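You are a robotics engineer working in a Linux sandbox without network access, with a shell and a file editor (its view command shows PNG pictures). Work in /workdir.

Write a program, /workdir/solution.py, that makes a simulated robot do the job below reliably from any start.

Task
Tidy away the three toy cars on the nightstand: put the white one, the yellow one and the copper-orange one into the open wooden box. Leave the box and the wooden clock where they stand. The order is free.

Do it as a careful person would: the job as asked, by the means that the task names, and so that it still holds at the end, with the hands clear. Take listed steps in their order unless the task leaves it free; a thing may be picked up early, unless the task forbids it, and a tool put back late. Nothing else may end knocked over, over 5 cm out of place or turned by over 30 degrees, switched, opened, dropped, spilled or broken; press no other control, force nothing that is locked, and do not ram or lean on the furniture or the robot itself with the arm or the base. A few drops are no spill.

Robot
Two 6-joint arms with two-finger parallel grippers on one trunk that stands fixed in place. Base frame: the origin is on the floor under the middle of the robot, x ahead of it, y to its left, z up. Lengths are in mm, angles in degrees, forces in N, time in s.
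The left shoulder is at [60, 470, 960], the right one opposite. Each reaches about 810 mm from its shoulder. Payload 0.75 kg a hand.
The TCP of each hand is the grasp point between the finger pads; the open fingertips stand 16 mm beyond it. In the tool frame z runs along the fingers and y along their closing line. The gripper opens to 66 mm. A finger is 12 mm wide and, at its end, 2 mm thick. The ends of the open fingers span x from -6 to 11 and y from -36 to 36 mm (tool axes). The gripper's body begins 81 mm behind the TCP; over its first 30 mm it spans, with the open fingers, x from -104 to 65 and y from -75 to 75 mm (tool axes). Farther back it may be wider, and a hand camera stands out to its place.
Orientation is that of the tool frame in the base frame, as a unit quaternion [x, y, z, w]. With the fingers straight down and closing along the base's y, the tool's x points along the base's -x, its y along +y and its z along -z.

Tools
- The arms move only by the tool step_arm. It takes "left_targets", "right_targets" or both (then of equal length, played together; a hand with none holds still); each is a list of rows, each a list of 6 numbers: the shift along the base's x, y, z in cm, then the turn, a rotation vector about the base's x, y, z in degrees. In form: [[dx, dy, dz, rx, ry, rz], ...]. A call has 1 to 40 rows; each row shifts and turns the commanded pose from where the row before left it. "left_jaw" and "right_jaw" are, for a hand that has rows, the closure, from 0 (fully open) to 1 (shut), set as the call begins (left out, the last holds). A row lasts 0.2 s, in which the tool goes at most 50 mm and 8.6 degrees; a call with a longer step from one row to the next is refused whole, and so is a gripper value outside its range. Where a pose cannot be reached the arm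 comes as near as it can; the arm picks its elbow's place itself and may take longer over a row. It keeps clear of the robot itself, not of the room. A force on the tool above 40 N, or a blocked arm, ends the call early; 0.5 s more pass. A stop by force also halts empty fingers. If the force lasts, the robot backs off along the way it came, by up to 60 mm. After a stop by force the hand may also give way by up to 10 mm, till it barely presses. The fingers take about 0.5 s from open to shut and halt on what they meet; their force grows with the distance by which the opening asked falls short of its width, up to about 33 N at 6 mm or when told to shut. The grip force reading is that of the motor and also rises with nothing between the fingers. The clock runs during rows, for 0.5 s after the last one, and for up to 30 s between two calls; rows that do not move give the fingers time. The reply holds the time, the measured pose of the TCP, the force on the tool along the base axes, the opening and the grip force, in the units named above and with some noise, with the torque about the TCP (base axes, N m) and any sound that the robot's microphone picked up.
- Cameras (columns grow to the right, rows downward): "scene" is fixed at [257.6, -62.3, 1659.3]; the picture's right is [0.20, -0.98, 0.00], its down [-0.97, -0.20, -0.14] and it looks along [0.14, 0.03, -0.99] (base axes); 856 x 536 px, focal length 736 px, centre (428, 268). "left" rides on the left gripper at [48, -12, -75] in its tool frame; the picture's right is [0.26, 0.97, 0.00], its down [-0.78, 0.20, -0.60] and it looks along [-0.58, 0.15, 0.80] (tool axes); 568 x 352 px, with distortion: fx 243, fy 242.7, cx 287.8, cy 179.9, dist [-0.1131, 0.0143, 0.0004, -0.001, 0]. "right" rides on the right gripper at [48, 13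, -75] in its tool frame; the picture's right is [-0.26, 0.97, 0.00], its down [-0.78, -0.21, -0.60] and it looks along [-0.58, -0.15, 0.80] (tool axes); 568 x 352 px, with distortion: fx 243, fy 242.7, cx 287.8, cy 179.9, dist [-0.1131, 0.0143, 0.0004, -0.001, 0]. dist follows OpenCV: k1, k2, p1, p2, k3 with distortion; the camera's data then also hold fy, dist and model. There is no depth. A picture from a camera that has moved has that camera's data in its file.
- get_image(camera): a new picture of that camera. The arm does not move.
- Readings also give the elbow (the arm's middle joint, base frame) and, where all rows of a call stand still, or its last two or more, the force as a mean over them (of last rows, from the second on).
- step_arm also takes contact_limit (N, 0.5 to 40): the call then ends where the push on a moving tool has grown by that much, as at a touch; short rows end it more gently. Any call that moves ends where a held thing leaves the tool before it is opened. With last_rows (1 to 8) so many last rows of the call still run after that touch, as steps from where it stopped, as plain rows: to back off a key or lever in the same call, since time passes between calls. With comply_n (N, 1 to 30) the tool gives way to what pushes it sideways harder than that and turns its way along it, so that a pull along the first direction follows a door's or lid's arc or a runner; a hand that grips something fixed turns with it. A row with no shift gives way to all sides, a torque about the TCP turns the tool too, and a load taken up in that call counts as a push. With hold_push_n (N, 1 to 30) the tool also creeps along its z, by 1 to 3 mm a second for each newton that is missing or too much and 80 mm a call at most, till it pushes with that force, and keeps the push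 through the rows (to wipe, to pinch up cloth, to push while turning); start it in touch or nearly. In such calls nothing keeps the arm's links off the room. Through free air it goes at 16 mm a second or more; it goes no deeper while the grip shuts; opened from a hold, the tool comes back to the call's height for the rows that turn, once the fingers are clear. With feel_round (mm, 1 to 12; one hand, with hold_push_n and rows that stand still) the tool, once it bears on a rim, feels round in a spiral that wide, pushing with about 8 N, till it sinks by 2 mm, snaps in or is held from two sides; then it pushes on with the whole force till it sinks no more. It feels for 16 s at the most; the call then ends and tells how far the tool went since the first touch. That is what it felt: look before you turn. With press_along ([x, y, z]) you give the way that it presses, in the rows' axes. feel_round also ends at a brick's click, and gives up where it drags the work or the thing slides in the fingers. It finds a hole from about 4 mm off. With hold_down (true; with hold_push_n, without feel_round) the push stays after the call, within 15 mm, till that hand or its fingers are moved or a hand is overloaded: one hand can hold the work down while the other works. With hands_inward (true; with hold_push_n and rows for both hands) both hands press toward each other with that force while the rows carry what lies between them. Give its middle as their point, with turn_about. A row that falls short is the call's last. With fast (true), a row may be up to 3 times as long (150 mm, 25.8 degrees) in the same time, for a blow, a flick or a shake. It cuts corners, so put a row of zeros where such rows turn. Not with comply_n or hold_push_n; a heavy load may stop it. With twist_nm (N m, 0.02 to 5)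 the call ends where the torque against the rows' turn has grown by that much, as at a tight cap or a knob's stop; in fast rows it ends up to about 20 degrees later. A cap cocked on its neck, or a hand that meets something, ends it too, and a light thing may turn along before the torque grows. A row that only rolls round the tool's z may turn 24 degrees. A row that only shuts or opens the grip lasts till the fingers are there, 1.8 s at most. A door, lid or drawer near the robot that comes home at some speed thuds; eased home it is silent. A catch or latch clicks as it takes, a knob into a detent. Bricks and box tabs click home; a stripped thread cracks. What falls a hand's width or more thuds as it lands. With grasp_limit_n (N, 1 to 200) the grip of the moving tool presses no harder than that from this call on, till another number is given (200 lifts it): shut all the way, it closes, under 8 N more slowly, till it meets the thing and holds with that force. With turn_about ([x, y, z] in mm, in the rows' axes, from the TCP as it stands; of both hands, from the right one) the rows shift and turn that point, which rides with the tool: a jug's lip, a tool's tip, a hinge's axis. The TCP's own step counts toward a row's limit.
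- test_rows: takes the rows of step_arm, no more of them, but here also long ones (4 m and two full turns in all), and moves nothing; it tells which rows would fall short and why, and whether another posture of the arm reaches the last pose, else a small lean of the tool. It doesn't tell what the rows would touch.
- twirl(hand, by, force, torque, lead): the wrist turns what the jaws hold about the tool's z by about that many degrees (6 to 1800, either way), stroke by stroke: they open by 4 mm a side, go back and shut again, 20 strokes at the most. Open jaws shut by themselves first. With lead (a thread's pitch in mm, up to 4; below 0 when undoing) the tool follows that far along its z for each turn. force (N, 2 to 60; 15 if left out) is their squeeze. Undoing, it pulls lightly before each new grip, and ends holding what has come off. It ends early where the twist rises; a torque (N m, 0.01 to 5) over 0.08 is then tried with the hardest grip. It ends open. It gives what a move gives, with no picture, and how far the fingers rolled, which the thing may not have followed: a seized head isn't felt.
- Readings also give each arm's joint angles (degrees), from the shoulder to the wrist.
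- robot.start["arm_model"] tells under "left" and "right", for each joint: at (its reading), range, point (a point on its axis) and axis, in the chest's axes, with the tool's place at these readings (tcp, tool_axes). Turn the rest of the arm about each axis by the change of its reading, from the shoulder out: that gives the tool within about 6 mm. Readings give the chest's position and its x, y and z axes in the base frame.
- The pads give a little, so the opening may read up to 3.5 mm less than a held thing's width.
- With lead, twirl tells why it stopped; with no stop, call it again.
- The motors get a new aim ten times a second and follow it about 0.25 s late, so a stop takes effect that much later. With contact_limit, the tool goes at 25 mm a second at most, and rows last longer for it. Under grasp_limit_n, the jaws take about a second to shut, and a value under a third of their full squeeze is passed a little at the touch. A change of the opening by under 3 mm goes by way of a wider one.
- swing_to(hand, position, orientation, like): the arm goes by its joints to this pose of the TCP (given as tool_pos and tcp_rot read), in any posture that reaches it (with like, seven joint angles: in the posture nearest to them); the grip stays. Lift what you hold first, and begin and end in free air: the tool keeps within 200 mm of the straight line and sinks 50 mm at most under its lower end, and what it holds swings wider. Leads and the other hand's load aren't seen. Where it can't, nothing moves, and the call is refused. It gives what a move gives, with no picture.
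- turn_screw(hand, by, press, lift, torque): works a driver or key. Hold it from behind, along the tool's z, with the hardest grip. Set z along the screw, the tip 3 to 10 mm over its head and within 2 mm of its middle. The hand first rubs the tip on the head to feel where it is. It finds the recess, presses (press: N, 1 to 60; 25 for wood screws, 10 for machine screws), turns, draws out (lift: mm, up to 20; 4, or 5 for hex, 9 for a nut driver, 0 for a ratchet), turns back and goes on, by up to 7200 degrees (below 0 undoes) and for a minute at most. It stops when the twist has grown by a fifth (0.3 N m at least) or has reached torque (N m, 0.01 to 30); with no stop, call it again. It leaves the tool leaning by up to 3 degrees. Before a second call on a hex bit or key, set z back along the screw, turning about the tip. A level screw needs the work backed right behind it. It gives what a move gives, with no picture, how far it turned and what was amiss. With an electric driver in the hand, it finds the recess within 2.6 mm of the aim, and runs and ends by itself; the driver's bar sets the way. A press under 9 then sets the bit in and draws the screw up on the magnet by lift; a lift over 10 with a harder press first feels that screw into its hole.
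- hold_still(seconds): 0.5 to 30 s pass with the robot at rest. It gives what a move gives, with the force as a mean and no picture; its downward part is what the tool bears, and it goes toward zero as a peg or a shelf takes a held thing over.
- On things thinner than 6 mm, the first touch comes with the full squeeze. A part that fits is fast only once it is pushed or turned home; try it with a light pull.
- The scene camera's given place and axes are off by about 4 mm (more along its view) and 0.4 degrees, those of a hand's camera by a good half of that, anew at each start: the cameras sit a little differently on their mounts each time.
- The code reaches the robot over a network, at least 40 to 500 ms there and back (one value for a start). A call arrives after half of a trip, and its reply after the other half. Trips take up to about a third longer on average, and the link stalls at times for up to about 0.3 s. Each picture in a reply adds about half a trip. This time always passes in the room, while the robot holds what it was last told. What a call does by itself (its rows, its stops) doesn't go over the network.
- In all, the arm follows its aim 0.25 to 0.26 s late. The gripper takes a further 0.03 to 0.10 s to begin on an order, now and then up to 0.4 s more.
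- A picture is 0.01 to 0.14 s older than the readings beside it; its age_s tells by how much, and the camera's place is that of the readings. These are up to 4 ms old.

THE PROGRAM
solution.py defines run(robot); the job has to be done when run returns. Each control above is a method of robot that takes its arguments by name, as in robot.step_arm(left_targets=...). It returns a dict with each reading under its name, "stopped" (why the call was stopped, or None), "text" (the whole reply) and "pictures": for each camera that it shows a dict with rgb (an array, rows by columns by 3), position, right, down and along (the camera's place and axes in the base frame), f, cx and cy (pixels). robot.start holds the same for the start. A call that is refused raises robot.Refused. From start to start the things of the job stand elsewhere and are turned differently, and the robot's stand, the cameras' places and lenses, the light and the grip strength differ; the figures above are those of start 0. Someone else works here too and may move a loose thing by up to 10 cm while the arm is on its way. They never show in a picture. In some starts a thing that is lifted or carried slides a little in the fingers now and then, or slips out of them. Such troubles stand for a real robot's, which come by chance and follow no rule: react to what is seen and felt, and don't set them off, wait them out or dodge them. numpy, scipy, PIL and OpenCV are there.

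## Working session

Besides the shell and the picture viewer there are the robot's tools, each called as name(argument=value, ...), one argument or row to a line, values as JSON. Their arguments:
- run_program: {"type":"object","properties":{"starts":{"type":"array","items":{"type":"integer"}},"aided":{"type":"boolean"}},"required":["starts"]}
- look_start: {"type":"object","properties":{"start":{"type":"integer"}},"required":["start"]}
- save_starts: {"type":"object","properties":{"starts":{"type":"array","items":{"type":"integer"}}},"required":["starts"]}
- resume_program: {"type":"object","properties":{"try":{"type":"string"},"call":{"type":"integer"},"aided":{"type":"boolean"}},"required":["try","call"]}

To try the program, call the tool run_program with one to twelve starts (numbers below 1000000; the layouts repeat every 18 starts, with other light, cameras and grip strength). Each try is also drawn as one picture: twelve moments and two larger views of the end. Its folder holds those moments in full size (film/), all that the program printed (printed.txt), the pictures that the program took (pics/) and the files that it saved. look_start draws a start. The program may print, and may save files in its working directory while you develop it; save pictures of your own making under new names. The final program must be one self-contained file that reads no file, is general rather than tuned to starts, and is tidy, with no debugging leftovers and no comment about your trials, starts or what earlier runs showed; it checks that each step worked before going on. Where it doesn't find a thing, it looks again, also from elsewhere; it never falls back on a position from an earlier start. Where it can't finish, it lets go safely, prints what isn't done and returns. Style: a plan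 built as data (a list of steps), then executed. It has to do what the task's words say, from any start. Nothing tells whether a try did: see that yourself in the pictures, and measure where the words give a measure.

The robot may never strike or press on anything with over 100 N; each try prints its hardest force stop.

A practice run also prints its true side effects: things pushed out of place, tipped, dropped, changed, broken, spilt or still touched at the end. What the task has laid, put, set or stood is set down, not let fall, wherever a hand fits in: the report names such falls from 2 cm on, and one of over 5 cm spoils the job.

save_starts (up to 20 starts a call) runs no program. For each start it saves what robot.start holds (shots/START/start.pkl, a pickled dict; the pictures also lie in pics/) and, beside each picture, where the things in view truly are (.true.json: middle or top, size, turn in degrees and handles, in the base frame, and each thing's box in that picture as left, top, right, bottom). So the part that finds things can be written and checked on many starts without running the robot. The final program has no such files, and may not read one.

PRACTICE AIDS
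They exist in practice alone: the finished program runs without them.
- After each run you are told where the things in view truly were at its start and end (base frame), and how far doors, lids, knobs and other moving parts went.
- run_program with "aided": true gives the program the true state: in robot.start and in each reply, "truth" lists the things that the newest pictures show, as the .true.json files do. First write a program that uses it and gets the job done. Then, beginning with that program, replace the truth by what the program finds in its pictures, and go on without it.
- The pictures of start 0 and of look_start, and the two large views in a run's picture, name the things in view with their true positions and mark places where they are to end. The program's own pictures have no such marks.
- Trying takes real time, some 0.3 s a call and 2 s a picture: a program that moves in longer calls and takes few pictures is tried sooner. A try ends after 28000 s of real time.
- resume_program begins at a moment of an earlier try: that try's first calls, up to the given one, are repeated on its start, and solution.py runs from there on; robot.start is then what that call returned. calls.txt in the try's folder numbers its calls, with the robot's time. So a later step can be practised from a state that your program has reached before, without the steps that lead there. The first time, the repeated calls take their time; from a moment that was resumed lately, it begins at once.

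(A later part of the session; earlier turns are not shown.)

```bash
cd /workdir && cat parts/p5.py
```

```text
# ---------------------------------------------------------------- keeping clear

LAMP_OUTLINE = np.array([(0, 1005), (97, 1005), (158, 1148), (37, 1450)], float)        # radius, z
WALL = (shift(STAND[0] + 510), np.array([500.0, 3000.0, 3000.0]))                       # in the nightstand's axes
BEDPOST = (shift(130, -STAND[1] - 185), np.array([70.0, 80.0, 3000.0]))
CAR_BALLS = combinations((-23, -8, 8, 23), [0], [0], [CAR[1]])
MM_PER_DEGREE = np.array([8.0, 8.0, 6.0, 2.5, 3.5, 1.2])
TOO_RISKY = 0.8


def lamp_distance(points):
    radius, height = length(points[..., :2]), points[..., 2]
    squared, inside = np.inf, True
    for (r, z), (dr, dz) in zip(LAMP_OUTLINE.tolist(), np.diff(LAMP_OUTLINE, axis=0).tolist()):
        along = np.clip(((radius - r) * dr + (height - z) * dz) / (dr * dr + dz * dz), 0, 1)
        squared = np.minimum(squared, (radius - r - along * dr) ** 2 + (height - z - along * dz) ** 2)
        inside = inside & ((radius - r) * dz < (height - z) * dr)
    return np.where(inside, -1, 1) * np.sqrt(squared)


def box_distance(points):
    """Signed distance from the walls of the box."""
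    beside = block_distance(points, BOX - BOX_WALL / 2)
    return block_distance(np.stack([beside, points[..., 2]], -1), (BOX_WALL / 2, BOX_HEIGHT))


def spline_matrix(samples):
    """Turns ten knots into so many samples of a smooth curve from the first knot to the last."""
    return BSpline(np.clip(np.arange(-3, 11), 0, 7), np.eye(10), 3)(np.linspace(0, 7, samples))


class Space:
    """The room as one arm has to mind it. A risk is near 0 in free air and about 1 at a touch.

    Each obstacle is a pose, a signed distance in its axes, and the mm over which its risk fades.
    """

    def __init__(self, world, arm, other_arm_balls, without=None, failures=()):
        self.world, self.arm, self.failures = world, arm, failures
        back_strip = world.stand @ shift(STAND[0] - 70), (70, STAND[1], 2 * CLOCK[2])
        blocks = [(shift(*arm.drift) @ DESK[0], DESK[1], 8)]
        blocks += [(*(back_strip if world.clock is None else (world.clock, CLOCK)), 9)]
        blocks += [(world.stand @ pose, half, 10) for pose, half in (WALL, BEDPOST)]
        blocks += [(pose, CAR, 3) for name, pose in world.cars.items() if name != without]
        self.obstacles = [(world.lamp, lamp_distance, 11)] + [(world.box, box_distance, 5)] * (world.box is not None)
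        self.obstacles += [(pose, partial(block_distance, half=half), fade) for pose, half, fade in blocks]
        self.obstacles += [(shift(*middle), lambda points, radius=radius: length(points) - radius, 10)
                           for middle, radius in zip(*other_arm_balls)]

    def ball_risk(self, middles, radii, airborne, caution=1.0):
        """The risk of sets of balls; the airborne ones among them have to clear the ground as well."""
        def square(distance, fade):
            return np.exp(np.clip(2 * (radii - distance) / (fade * caution), -30, 60)).sum(-1)

        squares = square(np.where(airborne, middles[..., 2] - self.world.ground(middles), np.inf), 6)
        centres = middles.mean(-2)
        extent = (length(middles - centres[..., None, :]) + radii).max(-1)
        for pose, distance, fade in self.obstacles:
            near = distance(local(pose, centres)) < extent + 6 * fade * caution
            squares[near] += square(distance(local(pose, middles[near])), fade)
        return np.sqrt(squares)

    def risk(self, joints, gap, load=None, landing=False, caution=1.0):
        """The risk of postures; load is the pose of a held car in the tool's axes."""
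        forearm, tool = self.arm.links(joints)
        hand = hand_balls(gap)
        parts = [(tool, hand[:FINGER_BALLS], not landing), (tool, hand[FINGER_BALLS:], True),
                 (forearm, FOREARM_BALLS, True)]
        risk = np.exp(np.minimum(-1.8 - joint_room(joints), 30))
        if load is not None:
            parts.append((tool @ load, CAR_BALLS, not landing))
            risk += 0.2 * expit(block_distance(local(self.world.stand, tool[..., :3, 3]), STAND) / 15)
        return risk + np.sqrt(sum(self.ball_risk(place(pose, balls[:, :3]), balls[:, 3], airborne, caution) ** 2
                                  for pose, balls, airborne in parts))

    def rate(self, stages, gap, loads=None):
        """The greatest risk along each of many short moves near the ground, given as poses for each stage.

        A move counts as riskier if its first stage is near a posture that has failed.
        """
        joints = self.arm.joints(np.array(stages)).reshape(len(stages), -1, 6)
        risks = np.where(joint_room(joints).min(0) > 0, 0.0, np.inf)
        for stage in joints:
            left = np.flatnonzero(risks < 4 * TOO_RISKY)
            for some in np.array_split(left, 1 + len(left) // 1000):
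                load = None if loads is None else loads[some]
                risks[some] = np.maximum(risks[some], self.risk(stage[some], gap, load, landing=True))
        for failure in self.failures:
            risks += 0.25 * np.exp(-(length((joints[0] - failure) * MM_PER_DEGREE) / 60) ** 2)
        return risks.reshape(stages[0].shape[:-2])

    def raised(self, tools, height, lean):
        """The tool higher up, and leaning so that the wrist comes down toward the shoulder."""
        x, y, z = np.moveaxis(tools[..., :3, 3], -1, 0)
        bearing = np.degrees(np.arctan2(y - self.arm.shoulder[1], x - self.arm.shoulder[0]))
        return standing(x, y, z + height, bearing) @ turn(1, -lean) @ turn(2, -bearing) @ shift(-x, -y, -z) @ tools

    def seeds(self, start, goal):
        """Rough ways between two postures as ten knots each: straight, or by raised and drawn-in postures."""
        def via(joints, height, lean):
            found = self.arm.joints(self.raised(self.arm.tool(joints), height, lean))
            return np.clip(joints + wrap(found - joints), JOINT_LOW, JOINT_HIGH)

        ways = [(0, 0), (50, 10), (90, 10), (90, 30), (-90, 20)]
        seeds = [np.linspace(start, goal, 10)]
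        for first, second, drawn_in in product(ways, ways, (0, 1)):
            ends = via(start, *first), via(goal, *second)
            middle = np.mean(ends, 0) + drawn_in * np.array([0, -20, 25, 0, 0, 0])
            corners = np.column_stack([start, ends[0], middle, ends[1], goal])
            seeds.append(np.column_stack([np.interp(range(10), (0, 2, 4.5, 7, 9), joint) for joint in corners]))
        return np.array(seeds)

    def route(self, start, goal, gap, load=None, landing=False):
        """The clearest smooth path of postures, and whether it is clear enough."""
        def toll(joints):
            return np.log1p(self.risk(joints, gap, load, landing, caution=1.4))

        def cost(free, span):
            knots = np.vstack([start * MM_PER_DEGREE, free.reshape(-1, 6), goal * MM_PER_DEGREE])
            tolls = toll((spline @ knots + probes) / MM_PER_DEGREE)
            steps, stiffness = np.diff(knots, axis=0), 0.03 * (len(knots) - 1) / span
            slope = span * spline.T @ ((tolls[1:] - tolls[0]).T / 0.05) / len(spline)
            slope = slope[1:-1] - 2 * stiffness * np.diff(steps, axis=0)
            return span * tolls[0].mean() + stiffness * (steps ** 2).sum(), slope.ravel()

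        spline, probes, seeds = spline_matrix(40), 0.05 * np.eye(7, 6, -1)[:, None], self.seeds(start, goal)
        spans = length(np.diff(seeds, axis=1) * MM_PER_DEGREE).sum(1) + 20
        least = 1.1 * self.risk(np.array([start, goal]), gap, load, landing).max()
        found = []
        for index in np.argsort(spans * (toll(spline @ seeds).mean(1) + 0.03))[[0, 2, 6, 14]]:
            fit = minimize(cost, (seeds[index, 1:-1] * MM_PER_DEGREE).ravel(), (spans[index],), "L-BFGS-B", jac=True,
                           options={"maxfun": 70})
            path = spline_matrix(160) @ np.vstack([start, fit.x.reshape(-1, 6) / MM_PER_DEGREE, goal])
            found.append((self.risk(path, gap, load, landing).max(), path))
            if found[-1][0] < max(0.25, least):
                break
        peak, path = min(found, key=lambda entry: entry[0])
        return path, peak < max(TOO_RISKY, least)


# ---------------------------------------------------------------- choosing where to take and leave a car

GRIP_POINT = 8.0                             # where on the fingers a car is held, as z of the tool
PICK_GAP, REST_GAP, RELEASE_GAP = 50.0, 33.0, 39.0
STANDOFF = 60.0                              # the hand looks at a car from this far back
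HOVER = 85.0                                 # and at the box from this far above the set-down
TILTS = np.arange(-50.0, 51.0, 10.0)
BEST_TILT = -10.0                            # the hand's camera looks down the more steeply, the lower the tilt
RELAY_COST, TOO_COSTLY = 0.15, 3.0


def gripping(points, yaw, tilt, roll, gap):
    """Poses of the tool whose fingers straddle these points of the ground, the lowest tip touching it."""
    lean = turn(2, yaw) @ turn(0, roll) @ turn(1, -tilt) @ FINGERS_DOWN @ shift(0, 0, -GRIP_POINT)
    lowest = place(lean, combinations((-6, 6), (-gap / 2, gap / 2), [FINGER_TIP]))[..., 2].min(-1)
    return shift(points[..., 0], points[..., 1], points[..., 2] - lowest) @ lean


def load_at(tilt):
    """The pose, in the tool's axes, of a car that was gripped at this tilt."""
    return inverse(gripping(np.zeros(3), 0.0, tilt, 0.0, 0.0)) @ shift(0, 0, CAR[2])


def tilt_and_slide(load):
    """The tilt at which a held car is level, and how far along it is from where load_at has it."""
    tilt = np.degrees(np.arctan(-load[2, 0] / load[0, 0]))
    return tilt, local(load_at(tilt), load[:3, 3])[0]


def footing(cars):
    """The points of the ground under cars at these poses."""
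    return cars[..., :3, 3] - CAR[2] * UP


def pitch_cost(degrees):
    """The cost of setting a car down with one end so much lower than the other."""
    return 0.03 * (degrees / 10) ** 2 + 0.01 * (degrees / 10) ** 4


def approach_cost(space, tools, tilt):
    stages = [tools @ shift(0, 0, -back) for back in (0, STANDOFF / 2, STANDOFF)]
    return space.rate(stages, PICK_GAP) + 0.06 * ((tilt - BEST_TILT) / 45) ** 2


def grips(space, car):
    """Poses of the tool that take this car, and their costs; the first axis runs over TILTS."""
    flip, skew, roll = combinations((0, 180), np.arange(-30, 31, 7.5), np.arange(-12, 13, 6)).T
    tools = gripping(footing(car), yaw_of(car) + flip + skew, TILTS[:, None], roll, PICK_GAP)
    return tools, approach_cost(space, tools, TILTS[:, None]) + 0.25 * (skew / 30) ** 2 + 0.3 * (roll / 12) ** 2


@dataclass
class Rests:
    """Ways to set a car down: where it will stand, the tool there and above it, its tilt, and the cost."""
    spots: np.ndarray
    tools: np.ndarray
    hovers: np.ndarray
    tilts: np.ndarray
    costs: np.ndarray

    def __getitem__(self, which):
        return Rests(*(values[which] for values in vars(self).values()))

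    def costs_after(self, tilt):
        """The costs for a car that was gripped at this tilt, or at each of several."""
        return self.costs + pitch_cost(self.tilts - np.asarray(tilt)[..., None])


def rests_in_box(space, slide):
    """Ways to set a car down in the box: a random search that keeps the best one of each kind."""
    def rated(rows):
        x, y, yaw, tilt, roll, lean = rows.T
        spots = space.world.box @ standing(x, y, BOX_FLOOR + CAR[2], yaw)
        tools = gripping(footing(spots @ shift(-slide)), yaw_of(spots), tilt, roll, REST_GAP)
        stages = [space.raised(tools, HOVER * part, lean * part ** 1.5) for part in (0.05, 1, 0.35, 0.7)]
        costs = space.rate(stages, REST_GAP, load_at(tilt) @ shift(slide)) + 1.5 * pitch_cost(roll) + 0.02 * (lean / 30) ** 2
        return Rests(spots, tools, stages[1], tilt, costs)

    low, high = np.array([-42, -85, -180, -50, -22, -10]), np.array([42, 85, 180, 50, 22, 45])
    random = np.random.default_rng(0)
    rows = random.uniform(0.8 * low, 0.8 * high, (12000, 6)) * (1, 1, 1.25, 1.25, 1, 1)
    for spread in (1.0, 0.7, 0.5, 0.3, 0.0):
        rests = rated(rows)
        order = np.argsort(rests.costs)[:np.isfinite(rests.costs).sum()]
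        kept = order[np.sort(np.unique(rows[order, :4] // (20, 14, 20, 25), axis=0, return_index=True)[1])[:700]]
        varied = np.repeat(rows[kept], 5, 0) + spread * random.normal(0, (7, 9, 12, 8, 7, 10), (5 * len(kept), 6))
        varied[:, 2] = wrap(varied[:, 2])
        rows = np.vstack([rows[kept], np.clip(varied, low, high)])
    return rests[kept]


def crowding(spots, later, to_come):
    """For each spot in the box: what it adds to the cost of the cars to come, which have the later rests."""
    later = later[np.argsort(later.costs)[:400]]
    if not to_come or not len(spots) or not len(later.spots):
        return 0.0
    outline = np.vstack([combinations((-36, -18, 0, 18, 36), (-14, 14), [0]), combinations((-9, 9), (-24, 24), [0])])
    points = place(later.spots, outline)

    def costs_beside(cars):
        gaps = np.array([block_distance(local(car, points), CAR[:2]).min(-1) for car in cars])
        return later.costs + np.where(gaps > 0, 1.5 * np.exp(-np.abs(gaps) / 3), 9.0)

    costs = costs_beside(spots)
    if to_come > 1:
        second = np.argsort(costs, axis=1)[:, :48:3]
        third = np.maximum(costs[:, None], costs_beside(later.spots)[second]).min(-1)
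        costs = np.take_along_axis(costs, second, 1) + third
    return costs.min(1) - costs.min()


def box_rests(spaces, to_come, slide=0.0):
    """For each hand, ways to set a car down in the box, with the cost of the room that it takes."""
    options = {hand: rests_in_box(space, slide) for hand, space in spaces.items()}
    joined = Rests(*map(np.concatenate, zip(*(vars(rests).values() for rests in options.values()))))
    joined.costs = joined.costs + crowding(joined.spots, joined, to_come)
    owners = np.repeat(list(options), [len(rests.costs) for rests in options.values()])
    return {hand: joined[owners == hand] for hand in options}


def relay_rests(spaces, in_box):
    """For each hand, ways to set a car down on the nightstand, at the cost of boxing it from there."""
    some_space = next(iter(spaces.values()))
    world = some_space.world
    points = world.on_stand(25, -45)
    spots = world.parked(points[~world.in_box(points)][:, None], np.arange(0, 180, 20)).reshape(-1, 4, 4)
    spots = spots[some_space.ball_risk(place(spots, CAR_BALLS[:, :3]), CAR_BALLS[:, 3], False, 2.0) < 0.15]
    spots = np.tile(np.array([spots, spots @ turn(2, 180)]), (len(TILTS), 1, 1, 1, 1))
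    tilts = np.broadcast_to(TILTS[:, None, None], spots.shape[:3])
    tools = gripping(footing(spots), yaw_of(spots), tilts, 0.0, PICK_GAP)
    costs = {hand: approach_cost(space, tools, tilts) for hand, space in spaces.items()}
    choices = [in_box]
    for _ in range(2):
        onward = np.min([(costs[hand] + rests.costs_after(TILTS).min(1, initial=np.inf)[:, None, None]).min((0, 1))
                         for choice in choices for hand, rests in choice.items()], 0)
        totals = {hand: costs[hand] + onward + RELAY_COST for hand in spaces}
        choices.append({hand: Rests(spots, tools, tools @ shift(0, 0, -STANDOFF), tilts, total)[np.isfinite(total)]
                        for hand, total in totals.items()})
    return choices[-1]


@dataclass
class Move:
    """One car taken by one hand and set down in the box or, to be taken again, on the nightstand."""
    cost: float
    car: str
    hand: str
    tilt: float
    grip: np.ndarray
    rest: Rests


def best_move(grip_options, rest_options):
    """The cheapest move, from grips for each car and hand and from rests for each hand; or None."""
    moves = []
    for (car, hand), (tools, costs) in grip_options.items():
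        rests = rest_options[hand]
        totals = costs.min(1)[:, None] + rests.costs_after(TILTS)
        if (totals < TOO_COSTLY).any():
            take, leave = np.unravel_index(totals.argmin(), totals.shape)
            moves.append(Move(totals.min(), car, hand, TILTS[take], tools[take, costs[take].argmin()], rests[leave]))
    return min(moves, key=lambda move: move.cost, default=None)
```

```bash
cd /workdir && cat parts/p6.py
```

```text
# ---------------------------------------------------------------- moving a hand

TOUCH_STEP = 3.0
THINNEST_HOLD, THICKEST_HOLD = 12.0, 40.0    # gaps of fingers that hold a car
USUAL_OFFSETS = np.array([0.7, 0.4, 0.4, 2.0, 1.5, 2.0])     # of the joints from their readings
USUAL_DRIFT, USUAL_MISS = 9.0, 2.0           # of all that the scene camera shows, and of one edge


class Hitch(Exception):
    """A step did not work."""


def turns_between(poses):
    """The rotation vector from each pose to the next."""
    return Rotation.from_matrix(poses[1:, :3, :3] @ np.swapaxes(poses[:-1, :3, :3], 1, 2)).as_rotvec(degrees=True)


class Hand:
    """Moves one arm along postures, and knows what it holds."""

    def __init__(self, robot, name):
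        self.robot, self.name, self.arm = robot, name, Arm(name, robot.start)
        self.offsets = np.zeros(6)           # by how much the joints truly differ from their readings
        self.read(robot.start)
        self.aim = self.joints               # the posture that the last command was meant to give
        self.drag = np.zeros(6)              # from -1 to 1: the way in which each joint last moved
        self.car = self.load = None          # the name of a held car, and its pose in the tool's axes
        self.way_back = None                 # the move that puts a held car back where it was taken
        self.goal = self.refuge = None       # poses of the tool: the one it is after, and one to draw back to
        self.failures = []                   # postures of the goals that it has given up
        self.own_view = View(robot.start["pictures"][name])      # its camera in the tool's axes
        self.own_view.pose = inverse(self.tool) @ self.own_view.pose
        cover_fingers(self.own_view, np.eye(4), OPEN)

    def locate(self, read_tool):
        self.joints = self.arm.joints(shift(*self.arm.drift) @ read_tool) + self.offsets

    def read(self, reply):
        tool = shift(*reply[f"{self.name}_tool_pos"])
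        tool[:3, :3] = Rotation.from_quat(reply[f"{self.name}_tcp_rot"]).as_matrix()
        self.locate(tool)
        self.gap = reply[f"{self.name}_finger_gap"]

    def correct(self, offsets, drift):
        self.aim, self.joints = self.aim + offsets - self.offsets, self.joints + offsets - self.offsets
        self.offsets, self.arm.drift = offsets, drift

    @property
    def tool(self):
        return self.arm.tool(self.joints)

    def play(self, postures, gap=None, give=0.1):
        """One call through these postures; a joint's friction turns round within give degrees."""
        postures, drags = np.array([self.aim, *postures]), [self.drag]
        for step in np.diff(postures, axis=0):
            drags.append(np.clip(drags[-1] + step / give, -1, 1))
        poses = self.arm.command(postures - self.offsets, np.array(drags))
        rows = np.hstack([np.diff(poses[:, :3, 3], axis=0) / 10, turns_between(poses)])
        pieces = 1 + np.maximum(length(rows[:, :3]) / 4.5, length(rows[:, 3:]) / 8).astype(int)
        rows = np.repeat(rows / pieces[:, None], pieces, 0)
        jaw = {} if gap is None else {f"{self.name}_jaw": 1 - gap / OPEN}
        reply = self.robot.step_arm(**{f"{self.name}_targets": rows.tolist()}, **jaw)
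        self.read(reply)
        self.aim, self.drag = postures[-1], drags[-1]
        if reply["stopped"]:
            self.aim, self.drag = self.joints, np.zeros(6)
            self.read(self.robot.hold_still(seconds=0.8))
        if self.car and self.gap < THINNEST_HOLD:
            car, self.car, self.load = self.car, None, None
            raise Hitch(f"the {car} car slipped out of the fingers")
        if reply["stopped"]:
            raise Hitch(f"the {self.name} arm was stopped: {reply['stopped']}")

    def set_gap(self, gap):
        self.play([self.aim] * 4, gap)

    def follow(self, path, pace=8.0):
        """Go along a path at so many mm a row, and correct the course after each call."""
        tools = self.arm.tool(path)
        ways = np.maximum(length(np.diff(path, axis=0) * MM_PER_DEGREE), apart(tools[1:], tools[:-1]))
        clock = np.cumsum([0, *np.maximum(ways / pace, length(turns_between(tools)) / 6)])
        ticks = np.linspace(0, clock[-1], int(clock[-1]) + 2)[1:]
        postures = np.column_stack([np.interp(ticks, clock, joint) for joint in path.T])
        for some in np.array_split(postures, 1 + len(postures) // 13):
            self.play([*some, some[-1]])
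            self.aim = self.joints
            if apart(self.tool, self.arm.tool(some[-1])) > 35:
                raise Hitch(f"the {self.name} arm does not follow its path")

    def settle(self, tool, tolerance=1.5):
        """Go straight to a pose nearby, and correct until the readings agree with it."""
        goal = self.arm.joints(tool)
        if joint_room(goal) < -2:
            raise Hitch(f"the {self.name} arm does not reach there")
        for _ in range(3):
            if apart(self.tool, tool) > tolerance or length(turns_between(np.array([self.tool, tool]))) > tolerance:
                self.follow(np.linspace(self.aim, goal, 8))
        if apart(self.tool, tool) > tolerance + 5:
            raise Hitch(f"something holds the {self.name} hand back")

    def touch(self, direction, farthest):
        """Creep on until the hand stops following, and back until it is just free; tells whether it touched."""
        def creep(way, give):
            self.play([self.arm.joints(shift(*(way * direction)) @ start)], give=give)
            return (self.tool - start)[:3, 3] @ direction

        start, gone = self.arm.tool(self.aim), [0.0]
        for way in np.arange(TOUCH_STEP, farthest + 2 * TOUCH_STEP, TOUCH_STEP):
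            gone.append(creep(way, 0.1))
            if len(gone) > 2 and gone[-1] - gone[-3] < 0.9 * TOUCH_STEP:
                for back in np.arange(2.0, 12.0, 2.0):
                    if creep(gone[-1] - back, np.inf) < gone[-1] - 0.7:
                        break
                return True
        self.aim = self.joints
        return False


@dataclass
class Sighting:
    """Strokes (k x 2 x 3) of a thing, as a hand's camera and as the scene camera showed them."""
    hand: Hand
    reading: np.ndarray                      # the joint angles as they were read
    seen: np.ndarray                         # in the axes of the hand's camera
    charted: np.ndarray

    def misses(self):
        """By how many mm the ends of the charted strokes miss the seen ones, with the arm as it is corrected."""
        camera = self.hand.arm.tool(self.reading + self.hand.offsets) @ self.hand.own_view.pose
        across = unit(np.cross(self.seen[:, :1], self.seen[:, 1:]))
        return (local(camera, self.charted) * across).sum(-1).ravel()


def reconcile(hands, sightings):
    """Find the joints' offsets and the scene camera's drift that best explain all sightings, and correct the hands."""
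    def misses(errors):
        for hand, offsets in zip(hands, errors[2:].reshape(-1, 6)):
            hand.correct(offsets * USUAL_OFFSETS, np.append(errors[:2] * USUAL_DRIFT, 0.0))
        return np.concatenate([errors, *[sighting.misses() / USUAL_MISS for sighting in sightings]])

    misses(least_squares(misses, np.zeros(2 + 6 * len(hands)), loss="soft_l1", f_scale=1.5).x)


# ---------------------------------------------------------------- the steps

SURE_ROOM, SURE_BOX, SURE_CLOCK, SURE_RIM = 0.19, 0.17, 0.2, 0.09    # the least scores of a thing that is found
CLEAR_CAR = 0.6                              # the least score of a car that is found against expectation
FAINT_GROUND = 0.15                          # the weight of the ground around a car whose place is known
MOVED = 36.0                                 # a car that is seen this far from its place has moved
NEAR = 24.0                                  # the last look at a car is from this far back


class Job:
    """What the robot knows, and the steps that plans are made of. A step that fails raises Hitch."""

    def __init__(self, robot):
        self.robot = robot
        self.hands = {name: Hand(robot, name) for name in ("left", "right")}
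        self.world, self.room_known = None, False
        self.charted = {}                    # the poses of the box and the cars at the last look from above
        self.sightings = []
        self.wood = {}                       # for each camera, the colour that the nightstand has in it
        self.done = set()                    # the cars that have been seen in the box
        self.missing = set()                 # the things that the last look did not show
        self.unseen = None                   # points of the nightstand, and for each the need to see it
        self.mirages = []                    # names and poses of cars that were not there at a closer look
        self.doubted_box = None              # a pose of the box that a close look did not bear out

    # -- helpers

    def space(self, hand, without=None):
        other, = (other for other in self.hands.values() if other is not hand)
        return Space(self.world, hand.arm, other.arm.bulk(other.joints), without or hand.car, hand.failures)

    def spaces(self, without=None):
        return {name: self.space(hand, without) for name, hand in self.hands.items()}

    def cars_to_come(self):
        """How many cars will need room in the box after the next one."""
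        return len(PAINTS) - len(self.world.boxed_cars()) - 1

    def travel(self, hand, tool, without=None, landing=False, insist=False):
        """Plan a route to a pose of the tool and follow it, the slower the tighter it is."""
        space = self.space(hand, without)
        path, clear = space.route(hand.aim, hand.arm.joints(tool), hand.gap, hand.load, landing)
        if not clear and not insist:
            raise Hitch(f"the {hand.name} arm has no clear way")
        hand.follow(path, 8 + 26 / (1 + space.risk(path[1:], hand.gap, hand.load, landing) / 0.03))

    def view(self, camera):
        """A new picture, with the arms and the pendant masked."""
        view = View(self.robot.get_image(camera=camera)["pictures"][camera])
        if camera in self.hands:
            hand = self.hands[camera]
            hand.locate(view.pose @ inverse(hand.own_view.pose))
            view.pose = hand.tool @ hand.own_view.pose
            cover_fingers(view, hand.tool, hand.gap)
        for hand in self.hands.values():
            if hand.name != camera:
                view.cover_balls(*hand.arm.balls(hand.joints, hand.gap))
        if self.room_known:
            if camera == "scene":
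                cover_lamp(view, self.world.lamp)
            view.wood = self.wood[camera] = wood_colour(view, self.world, self.wood.get(camera))
        return view

    def calibrate(self, hand, view, name, pose, strokes):
        """Correct the arms and the view by a charted thing that the view shows; returns the thing's corrected pose."""
        seen = inverse(view.pose) @ pose
        if name in self.charted:
            charted = facing(self.charted[name], pose)
            self.sightings.append(Sighting(hand, hand.joints - hand.offsets, place(seen, strokes), place(charted, strokes)))
            reconcile(self.hands.values(), self.sightings)
            view.pose = hand.tool @ hand.own_view.pose
        return view.pose @ seen

    def note_car(self, name, pose, roll):
        self.world.cars[name], self.world.rolls[name] = pose, roll
        self.done = self.done | {name} if self.world.in_box(pose[:3, 3]) else self.done - {name}

    def spot(self, view, things):
        """Search a picture for these things and note those that it shows; returns the others."""
        world, missing = self.world, set(things)
        if "box" in things:
            pose, score = find_box(view, world)
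            if score > SURE_BOX:
                world.move_box(pose)
                missing.remove("box")
        if "clock" in things:
            pose, score = find_clock(view, world)
            if score > SURE_CLOCK:
                world.clock = pose
                missing.remove("clock")
        names = [name for name in PAINTS if name in things]
        for name, (pose, roll, score) in seek_cars(view, world, names, world.stand, STAND, self.done).items():
            unlikely = name in self.done and apart(pose, world.cars[name]) > 20
            unlikely |= any(other == name and apart(pose, mirage) < 25 for other, mirage in self.mirages)
            if score > CLEAR_CAR or not unlikely:
                self.note_car(name, pose, roll)
                missing.remove(name)
        return missing

    def sight(self, hand, name):
        """Note a car as the hand's camera shows it near where it should be."""
        world, view = self.world, self.view(hand.name)
        expected, roll = world.cars[name], world.rolls[name]
        fit = seek_cars(view, world, [name], expected, (MOVED + 6, MOVED + 6)).get(name)
        if fit is None:
            pose, score = settle_car(view, world, name, expected, roll, [7, 7, 0, 5], (2.5, 1.2), FAINT_GROUND)
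            fit = pose, roll, score
        pose, roll, score = fit
        if score < SURE_CAR or apart(pose, expected) > MOVED:
            self.mirages.append((name, expected))
            raise Hitch(f"the {name} car is not where it should be")
        pose, _ = settle_car(view, world, name, pose, roll, [2, 2, 4, 1.5], [0.7], 0.5)
        pose = self.calibrate(hand, view, name, pose, strokes_along(rectangle(CAR, 0), 100))
        self.note_car(name, standing(*pose[:3, 3], yaw_of(pose)), roll)
        return world.cars[name]

    def sight_load(self, hand, view):
        """See how the held car sits in the fingers, and mask it."""
        pose, score = settle_car(view, self.world, hand.car, hand.tool @ hand.load, self.world.rolls[hand.car],
                                 [7, 1, 4, 1, 10], (2.5, 1.4, 0.8), FAINT_GROUND)
        if score > SURE_CAR:
            hand.load = inverse(hand.tool) @ pose
        view.cover(place(hand.tool @ hand.load, combinations(*[(-half - 2, half + 2) for half in CAR])))

    def sight_box(self, hand, view):
        """See from close by where the box and the cars in it are."""
        world = self.world
        strokes = shown_strokes(view, world.box, BOX_STROKES)
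        pose = settle_box(view, world.box, loose=True) if len(strokes) >= 40 else None
        if pose is not None and rim_score(view, pose) > SURE_RIM:
            self.calibrate(hand, view, "box", pose, strokes[::len(strokes) // 10])
            world.move_box(settle_box(view, world.box, loose=False))
        elif self.doubted_box is None or apart(world.box, self.doubted_box) > 20:
            self.doubted_box = world.box
            raise Hitch("the box is not where it should be")
        for name in world.boxed_cars():
            pose, score = settle_car(view, world, name, world.cars[name], world.rolls[name], [4, 4, 0, 4], (2.0, 1.0))
            if score > CLEAR_CAR:
                world.cars[name] = pose

    # -- looking

    def find_room(self):
        self.room_known = False
        self.world, score = find_room(self.view("scene"))
        self.room_known = score > SURE_ROOM

    def park(self, hand):
        """Draw an arm in beside its shoulder, where it hides little of the nightstand."""
        outward = np.sign(hand.arm.shoulder[1])
        postures = combinations(outward * np.arange(-20, 41, 10), (-15, -30), [125], [0], [75], (-90, 0, 90))
        middles, radii = hand.arm.balls(postures, OPEN)
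        eye = np.array(self.robot.start["pictures"]["scene"]["position"])
        shadows = eye + (middles - eye) * ((eye[2] - TOP) / (eye[2] - middles[..., 2:]))
        hiding = expit((2 * radii - block_distance(local(self.world.stand, shadows), STAND)) / 15).mean(1)
        ways = length((postures - hand.aim) * MM_PER_DEGREE)
        best = np.argmin(5 * self.space(hand).risk(postures, OPEN) + hiding + 2e-5 * ways)
        if ways[best] > 40:
            self.travel(hand, hand.arm.tool(postures[best]), insist=True)
        hand.goal = hand.refuge = None

    def look(self):
        """Find what the scene camera shows, and note where it cannot see."""
        if not self.room_known:
            self.find_room()
        if not self.room_known:
            raise Hitch("the nightstand is not to be seen")
        world, view = self.world, self.view("scene")
        missing = self.spot(view, {"box", "clock", *PAINTS})
        self.charted = {name: pose for name, pose in {"box": world.box, **world.cars}.items() if name not in missing}
        self.missing = missing - self.done
        if self.unseen is not None:
            self.missing -= {"clock"}
        points = world.parked(world.on_stand(20, -10), 0)[:, :3, 3]
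        shown = view.read(blurred(view.clear, 12 * view.scale(points[0])), view.pixels(points))
        need = 1.1 - shown * world.shows(view.eye, points)
        for name in self.missing & set(world.cars):
            need += 3 * (length(points - world.cars[name][:3, 3]) < 60)
            if name not in world.boxed_cars():
                del world.cars[name]
        self.unseen = points, need

    def peek(self, hand, tool):
        """Search for the missing things with a hand's camera."""
        hand.set_gap(OPEN)
        self.travel(hand, tool)
        self.missing = self.spot(self.view(hand.name), self.missing)

    # -- taking a car

    def reach(self, hand, move):
        hand.goal = move.grip
        hand.set_gap(PICK_GAP)
        self.travel(hand, move.grip @ shift(0, 0, -STANDOFF))
        hand.refuge = hand.tool

    def choose_grip(self, hand, move):
        """Look at the car, and choose the grip anew for where it is seen."""
        pose = self.sight(hand, move.car)
        tools, costs = grips(self.space(hand, move.car), pose)
        costs += pitch_cost(TILTS - move.rest.tilts)[:, None]
        costs += 0.003 * length((hand.arm.joints(tools) - hand.arm.joints(move.grip)) * MM_PER_DEGREE)
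        best = np.unravel_index(costs.argmin(), costs.shape)
        if costs[best] > min(move.cost + 0.8, TOO_COSTLY):
            raise Hitch(f"the {hand.name} hand has no good grip on the {move.car} car")
        move.tilt, move.grip = TILTS[best[0]], tools[best]

    def close_in(self, hand, move):
        """Come near the car, and correct until the camera shows it in line with the fingers."""
        self.travel(hand, move.grip @ shift(0, 0, -NEAR), landing=True)
        for _ in range(3):
            hand.settle(move.grip @ shift(0, 0, -NEAR), 2.5)
            before = self.world.cars[move.car]
            pose = facing(self.sight(hand, move.car), before)
            if apart(pose, before) > 12 or abs(wrap(yaw_of(pose) - yaw_of(before))) > 12:
                raise Hitch(f"the {move.car} car has moved")
            move.grip = pose @ inverse(before) @ move.grip
            if np.all(np.abs(local(move.grip, hand.tool[:3, 3])[:2]) < 5):
                return
        raise Hitch(f"the {hand.name} hand does not come to rest over the {move.car} car")

    def grip(self, hand, move):
        """Feel down for the nightstand with the car between the fingers, and shut them."""
        hand.settle(move.grip @ shift(0, 0, -11), 2.5)
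        hand.touch(move.grip[:3, 2], 22)
        if hand.tool[2, 3] - move.grip[2, 3] > 10:
            raise Hitch(f"the {hand.name} hand met something above the {move.car} car")
        hand.set_gap(0.0)
        if not THINNEST_HOLD < hand.gap < THICKEST_HOLD:
            raise Hitch(f"the {hand.name} hand did not get hold of the {move.car} car")
        pose = self.world.cars[move.car]
        self.charted.pop(move.car, None)
        hand.car, hand.load = move.car, facing(load_at(move.tilt) @ shift(0, 0, -1.5), inverse(move.grip) @ pose)
        hand.way_back = replace(move, rest=Rests(pose, move.grip, move.grip @ shift(0, 0, -STANDOFF), move.tilt, 0.0))

    def lift(self, hand):
        hand.settle(shift(0, 0, 20) @ hand.tool, 5.0)

    # -- leaving a car

    def carry(self, hand, move):
        hand.goal, hand.refuge = move.rest.tools, None
        self.travel(hand, move.rest.hovers)
        hand.refuge = hand.tool

    def check_load(self, hand):
        self.sight_load(hand, self.view(hand.name))

    def choose_place(self, hand, move):
        """Look at the held car and into the box, and choose the place anew for what is seen."""
        for _ in range(3):
            view = self.view(hand.name)
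            self.sight_load(hand, view)
            self.sight_box(hand, view)
            tilt, slide = tilt_and_slide(hand.load)
            rests = box_rests(self.spaces(hand.car), self.cars_to_come(), slide)[hand.name]
            detours = length((hand.arm.joints(rests.hovers) - hand.aim) * MM_PER_DEGREE)
            costs = rests.costs_after(tilt) + 0.001 * detours
            if costs.min(initial=np.inf) > min(move.cost + 0.8, TOO_COSTLY):
                break
            move.rest = rests[costs.argmin()]
            self.carry(hand, move)
            if detours[costs.argmin()] < 150:
                return
        raise Hitch(f"the {hand.name} hand finds no good place in the box")

    def set_down(self, hand, move):
        """Lower the car until it touches."""
        wheels = place(move.rest.tools @ hand.load, combinations((-30, 30), (-14, 14), [-CAR[2]]))
        landed = shift(0, 0, max(footing(move.rest.spots)[2] - wheels[:, 2].min(), 0)) @ move.rest.tools
        self.travel(hand, shift(0, 0, 13) @ landed, landing=True)
        hand.settle(shift(0, 0, 13) @ landed, 3.0)
        if not hand.touch(-UP, 32) or hand.tool[2, 3] - landed[2, 3] > 10:
            raise Hitch(f"the {hand.car} car did not come to stand where it should")

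    def lower(self, hand):
        """Lower the car straight down onto whatever is below it."""
        hand.touch(-UP, hand.tool[2, 3] - TOP)

    def let_go(self, hand):
        name, pose, hand.car, hand.load = hand.car, hand.tool @ hand.load, None, None
        self.world.cars[name] = self.world.parked(pose[:3, 3], yaw_of(pose))
        hand.set_gap(max(RELEASE_GAP, hand.gap + 10))
        self.lift(hand)
        if hand.refuge is not None:
            self.travel(hand, hand.refuge, name, landing=True, insist=True)

    def confirm(self, hand, move):
        """See that the car stands where it was set down."""
        self.sight(hand, move.car)

    def draw_back(self, hand):
        """After trouble: give up the hand's goal, and go back to where it last had room."""
        goal, refuge, hand.goal, hand.refuge = hand.goal, hand.refuge, None, None
        if goal is not None:
            hand.failures.append(hand.arm.joints(goal))
        if refuge is not None:
            if not hand.car:
                hand.set_gap(max(hand.gap, RELEASE_GAP))
            self.travel(hand, refuge, landing=True, insist=True)


# ---------------------------------------------------------------- the plans

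MOST_PLANS, MOST_HITCHES = 45, 14


def viewpoint(space, own_view, points, need):
    """The clear pose of the tool from which its camera shows most of what is needed, and which points it shows."""
    low, high = (-STAND[0] - 40, -STAND[1], 90, -180, -45, -20), (STAND[0], STAND[1], 260, 180, 45, 20)
    x, y, z, yaw, tilt, roll = np.random.default_rng(0).uniform(low, high, (4000, 6)).T
    tools = space.world.stand @ standing(x, y, z, yaw) @ turn(0, roll) @ turn(1, -tilt) @ FINGERS_DOWN
    inner = cv2.erode(own_view.clear, np.ones((41, 41)), borderValue=0)
    best = None, np.zeros(len(points), bool), 0.0
    for tool in tools[space.rate([tools], OPEN) < 0.04][:400]:
        eye, seen = (tool @ own_view.pose)[:3, 3], local(tool, points)
        shown = (own_view.read(inner, own_view.pixels(seen)) > 0.5) & own_view.sees(seen)
        shown &= (length(points - eye) < 400) & (unit(eye - points)[:, 2] > 0.55)
        if shown @ need > best[-1]:
            shown &= space.world.shows(eye, points)
            best = surest([best, (tool, shown, shown @ need)])
    return best


def search_plan(job):
    """The steps of one look from elsewhere; none if no such look would show much that is new."""
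    points, need = job.unseen
    hand, tool, shown, gain = surest([(hand, *viewpoint(job.space(hand), hand.own_view, points, need))
                                      for hand in job.hands.values()])
    need[shown] = 0
    return [(Job.peek, hand, tool), (Job.park, hand)] if gain > 2 else []


def choose_move(job):
    """The best next move, straight into the box or by way of a handier place; None if there is none."""
    world = job.world
    options = {(car, name): grips(job.space(hand, car), pose) for name, hand in job.hands.items()
               for car, pose in world.cars.items() if car not in world.boxed_cars()}
    if world.box is None or not options:
        return None
    in_box = box_rests(job.spaces(), job.cars_to_come())
    moves = [best_move(options, in_box)]
    if moves[0] is None or moves[0].cost > RELAY_COST:
        moves.append(best_move(options, relay_rests(job.spaces(), in_box)))
    return min(filter(None, moves), key=lambda move: move.cost, default=None)


def move_plan(job):
    """The steps that move one car; none if no car is left that can be moved."""
    move = choose_move(job)
    if move is None:
        return []
    hand = job.hands[move.hand]
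    return [(Job.reach, hand, move),
            (Job.choose_grip, hand, move),
            (Job.close_in, hand, move),
            (Job.grip, hand, move),
            (Job.lift, hand),
            (Job.carry, hand, move),
            (Job.choose_place, hand, move) if job.world.in_box(move.rest.spots[:3, 3]) else (Job.check_load, hand),
            (Job.set_down, hand, move),
            (Job.let_go, hand),
            (Job.confirm, hand, move),
            (Job.park, hand),
            (Job.look,)]


def recovery_plan(job, hitches_in_a_row):
    """The steps back to empty, parked hands. A held car goes back where it was taken, or failing that straight down."""
    plan = [(Job.draw_back, hand) for hand in job.hands.values()]
    for hand in job.hands.values():
        if hand.car and hitches_in_a_row < 3:
            plan += [(Job.carry, hand, hand.way_back), (Job.check_load, hand), (Job.set_down, hand, hand.way_back)]
        elif hand.car:
            plan += [(Job.lower, hand)]
        plan += [(Job.let_go, hand)] if hand.car else []
    return plan + [(Job.park, hand) for hand in job.hands.values()] + [(Job.look,)]


def execute(job, plan):
    """Take the steps of a plan in their order; tells whether all of them worked."""
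    try:
        for action, *arguments in plan:
            action(job, *arguments)
    except (Hitch, job.robot.Refused) as hitch:
        print(f"Trouble: {hitch}")
        return False
    return True


def run(robot):
    job = Job(robot)
    plan = [(Job.find_room,), *[(Job.park, hand) for hand in job.hands.values()], (Job.find_room,), (Job.look,)]
    hitches = 0
    for _ in range(MOST_PLANS):
        for hitches_in_a_row in range(1, 6):
            if execute(job, plan):
                break
            hitches += 1
            plan = recovery_plan(job, hitches_in_a_row)
        else:
            break
        plan = job.missing and search_plan(job) or move_plan(job)
        if not plan or hitches >= MOST_HITCHES:
            break
    left = [name for name in PAINTS if name not in job.done]
    print(f"Not done: not seen in the box: the {' and the '.join(left)} car." if left else "All three cars are in the box.")
```

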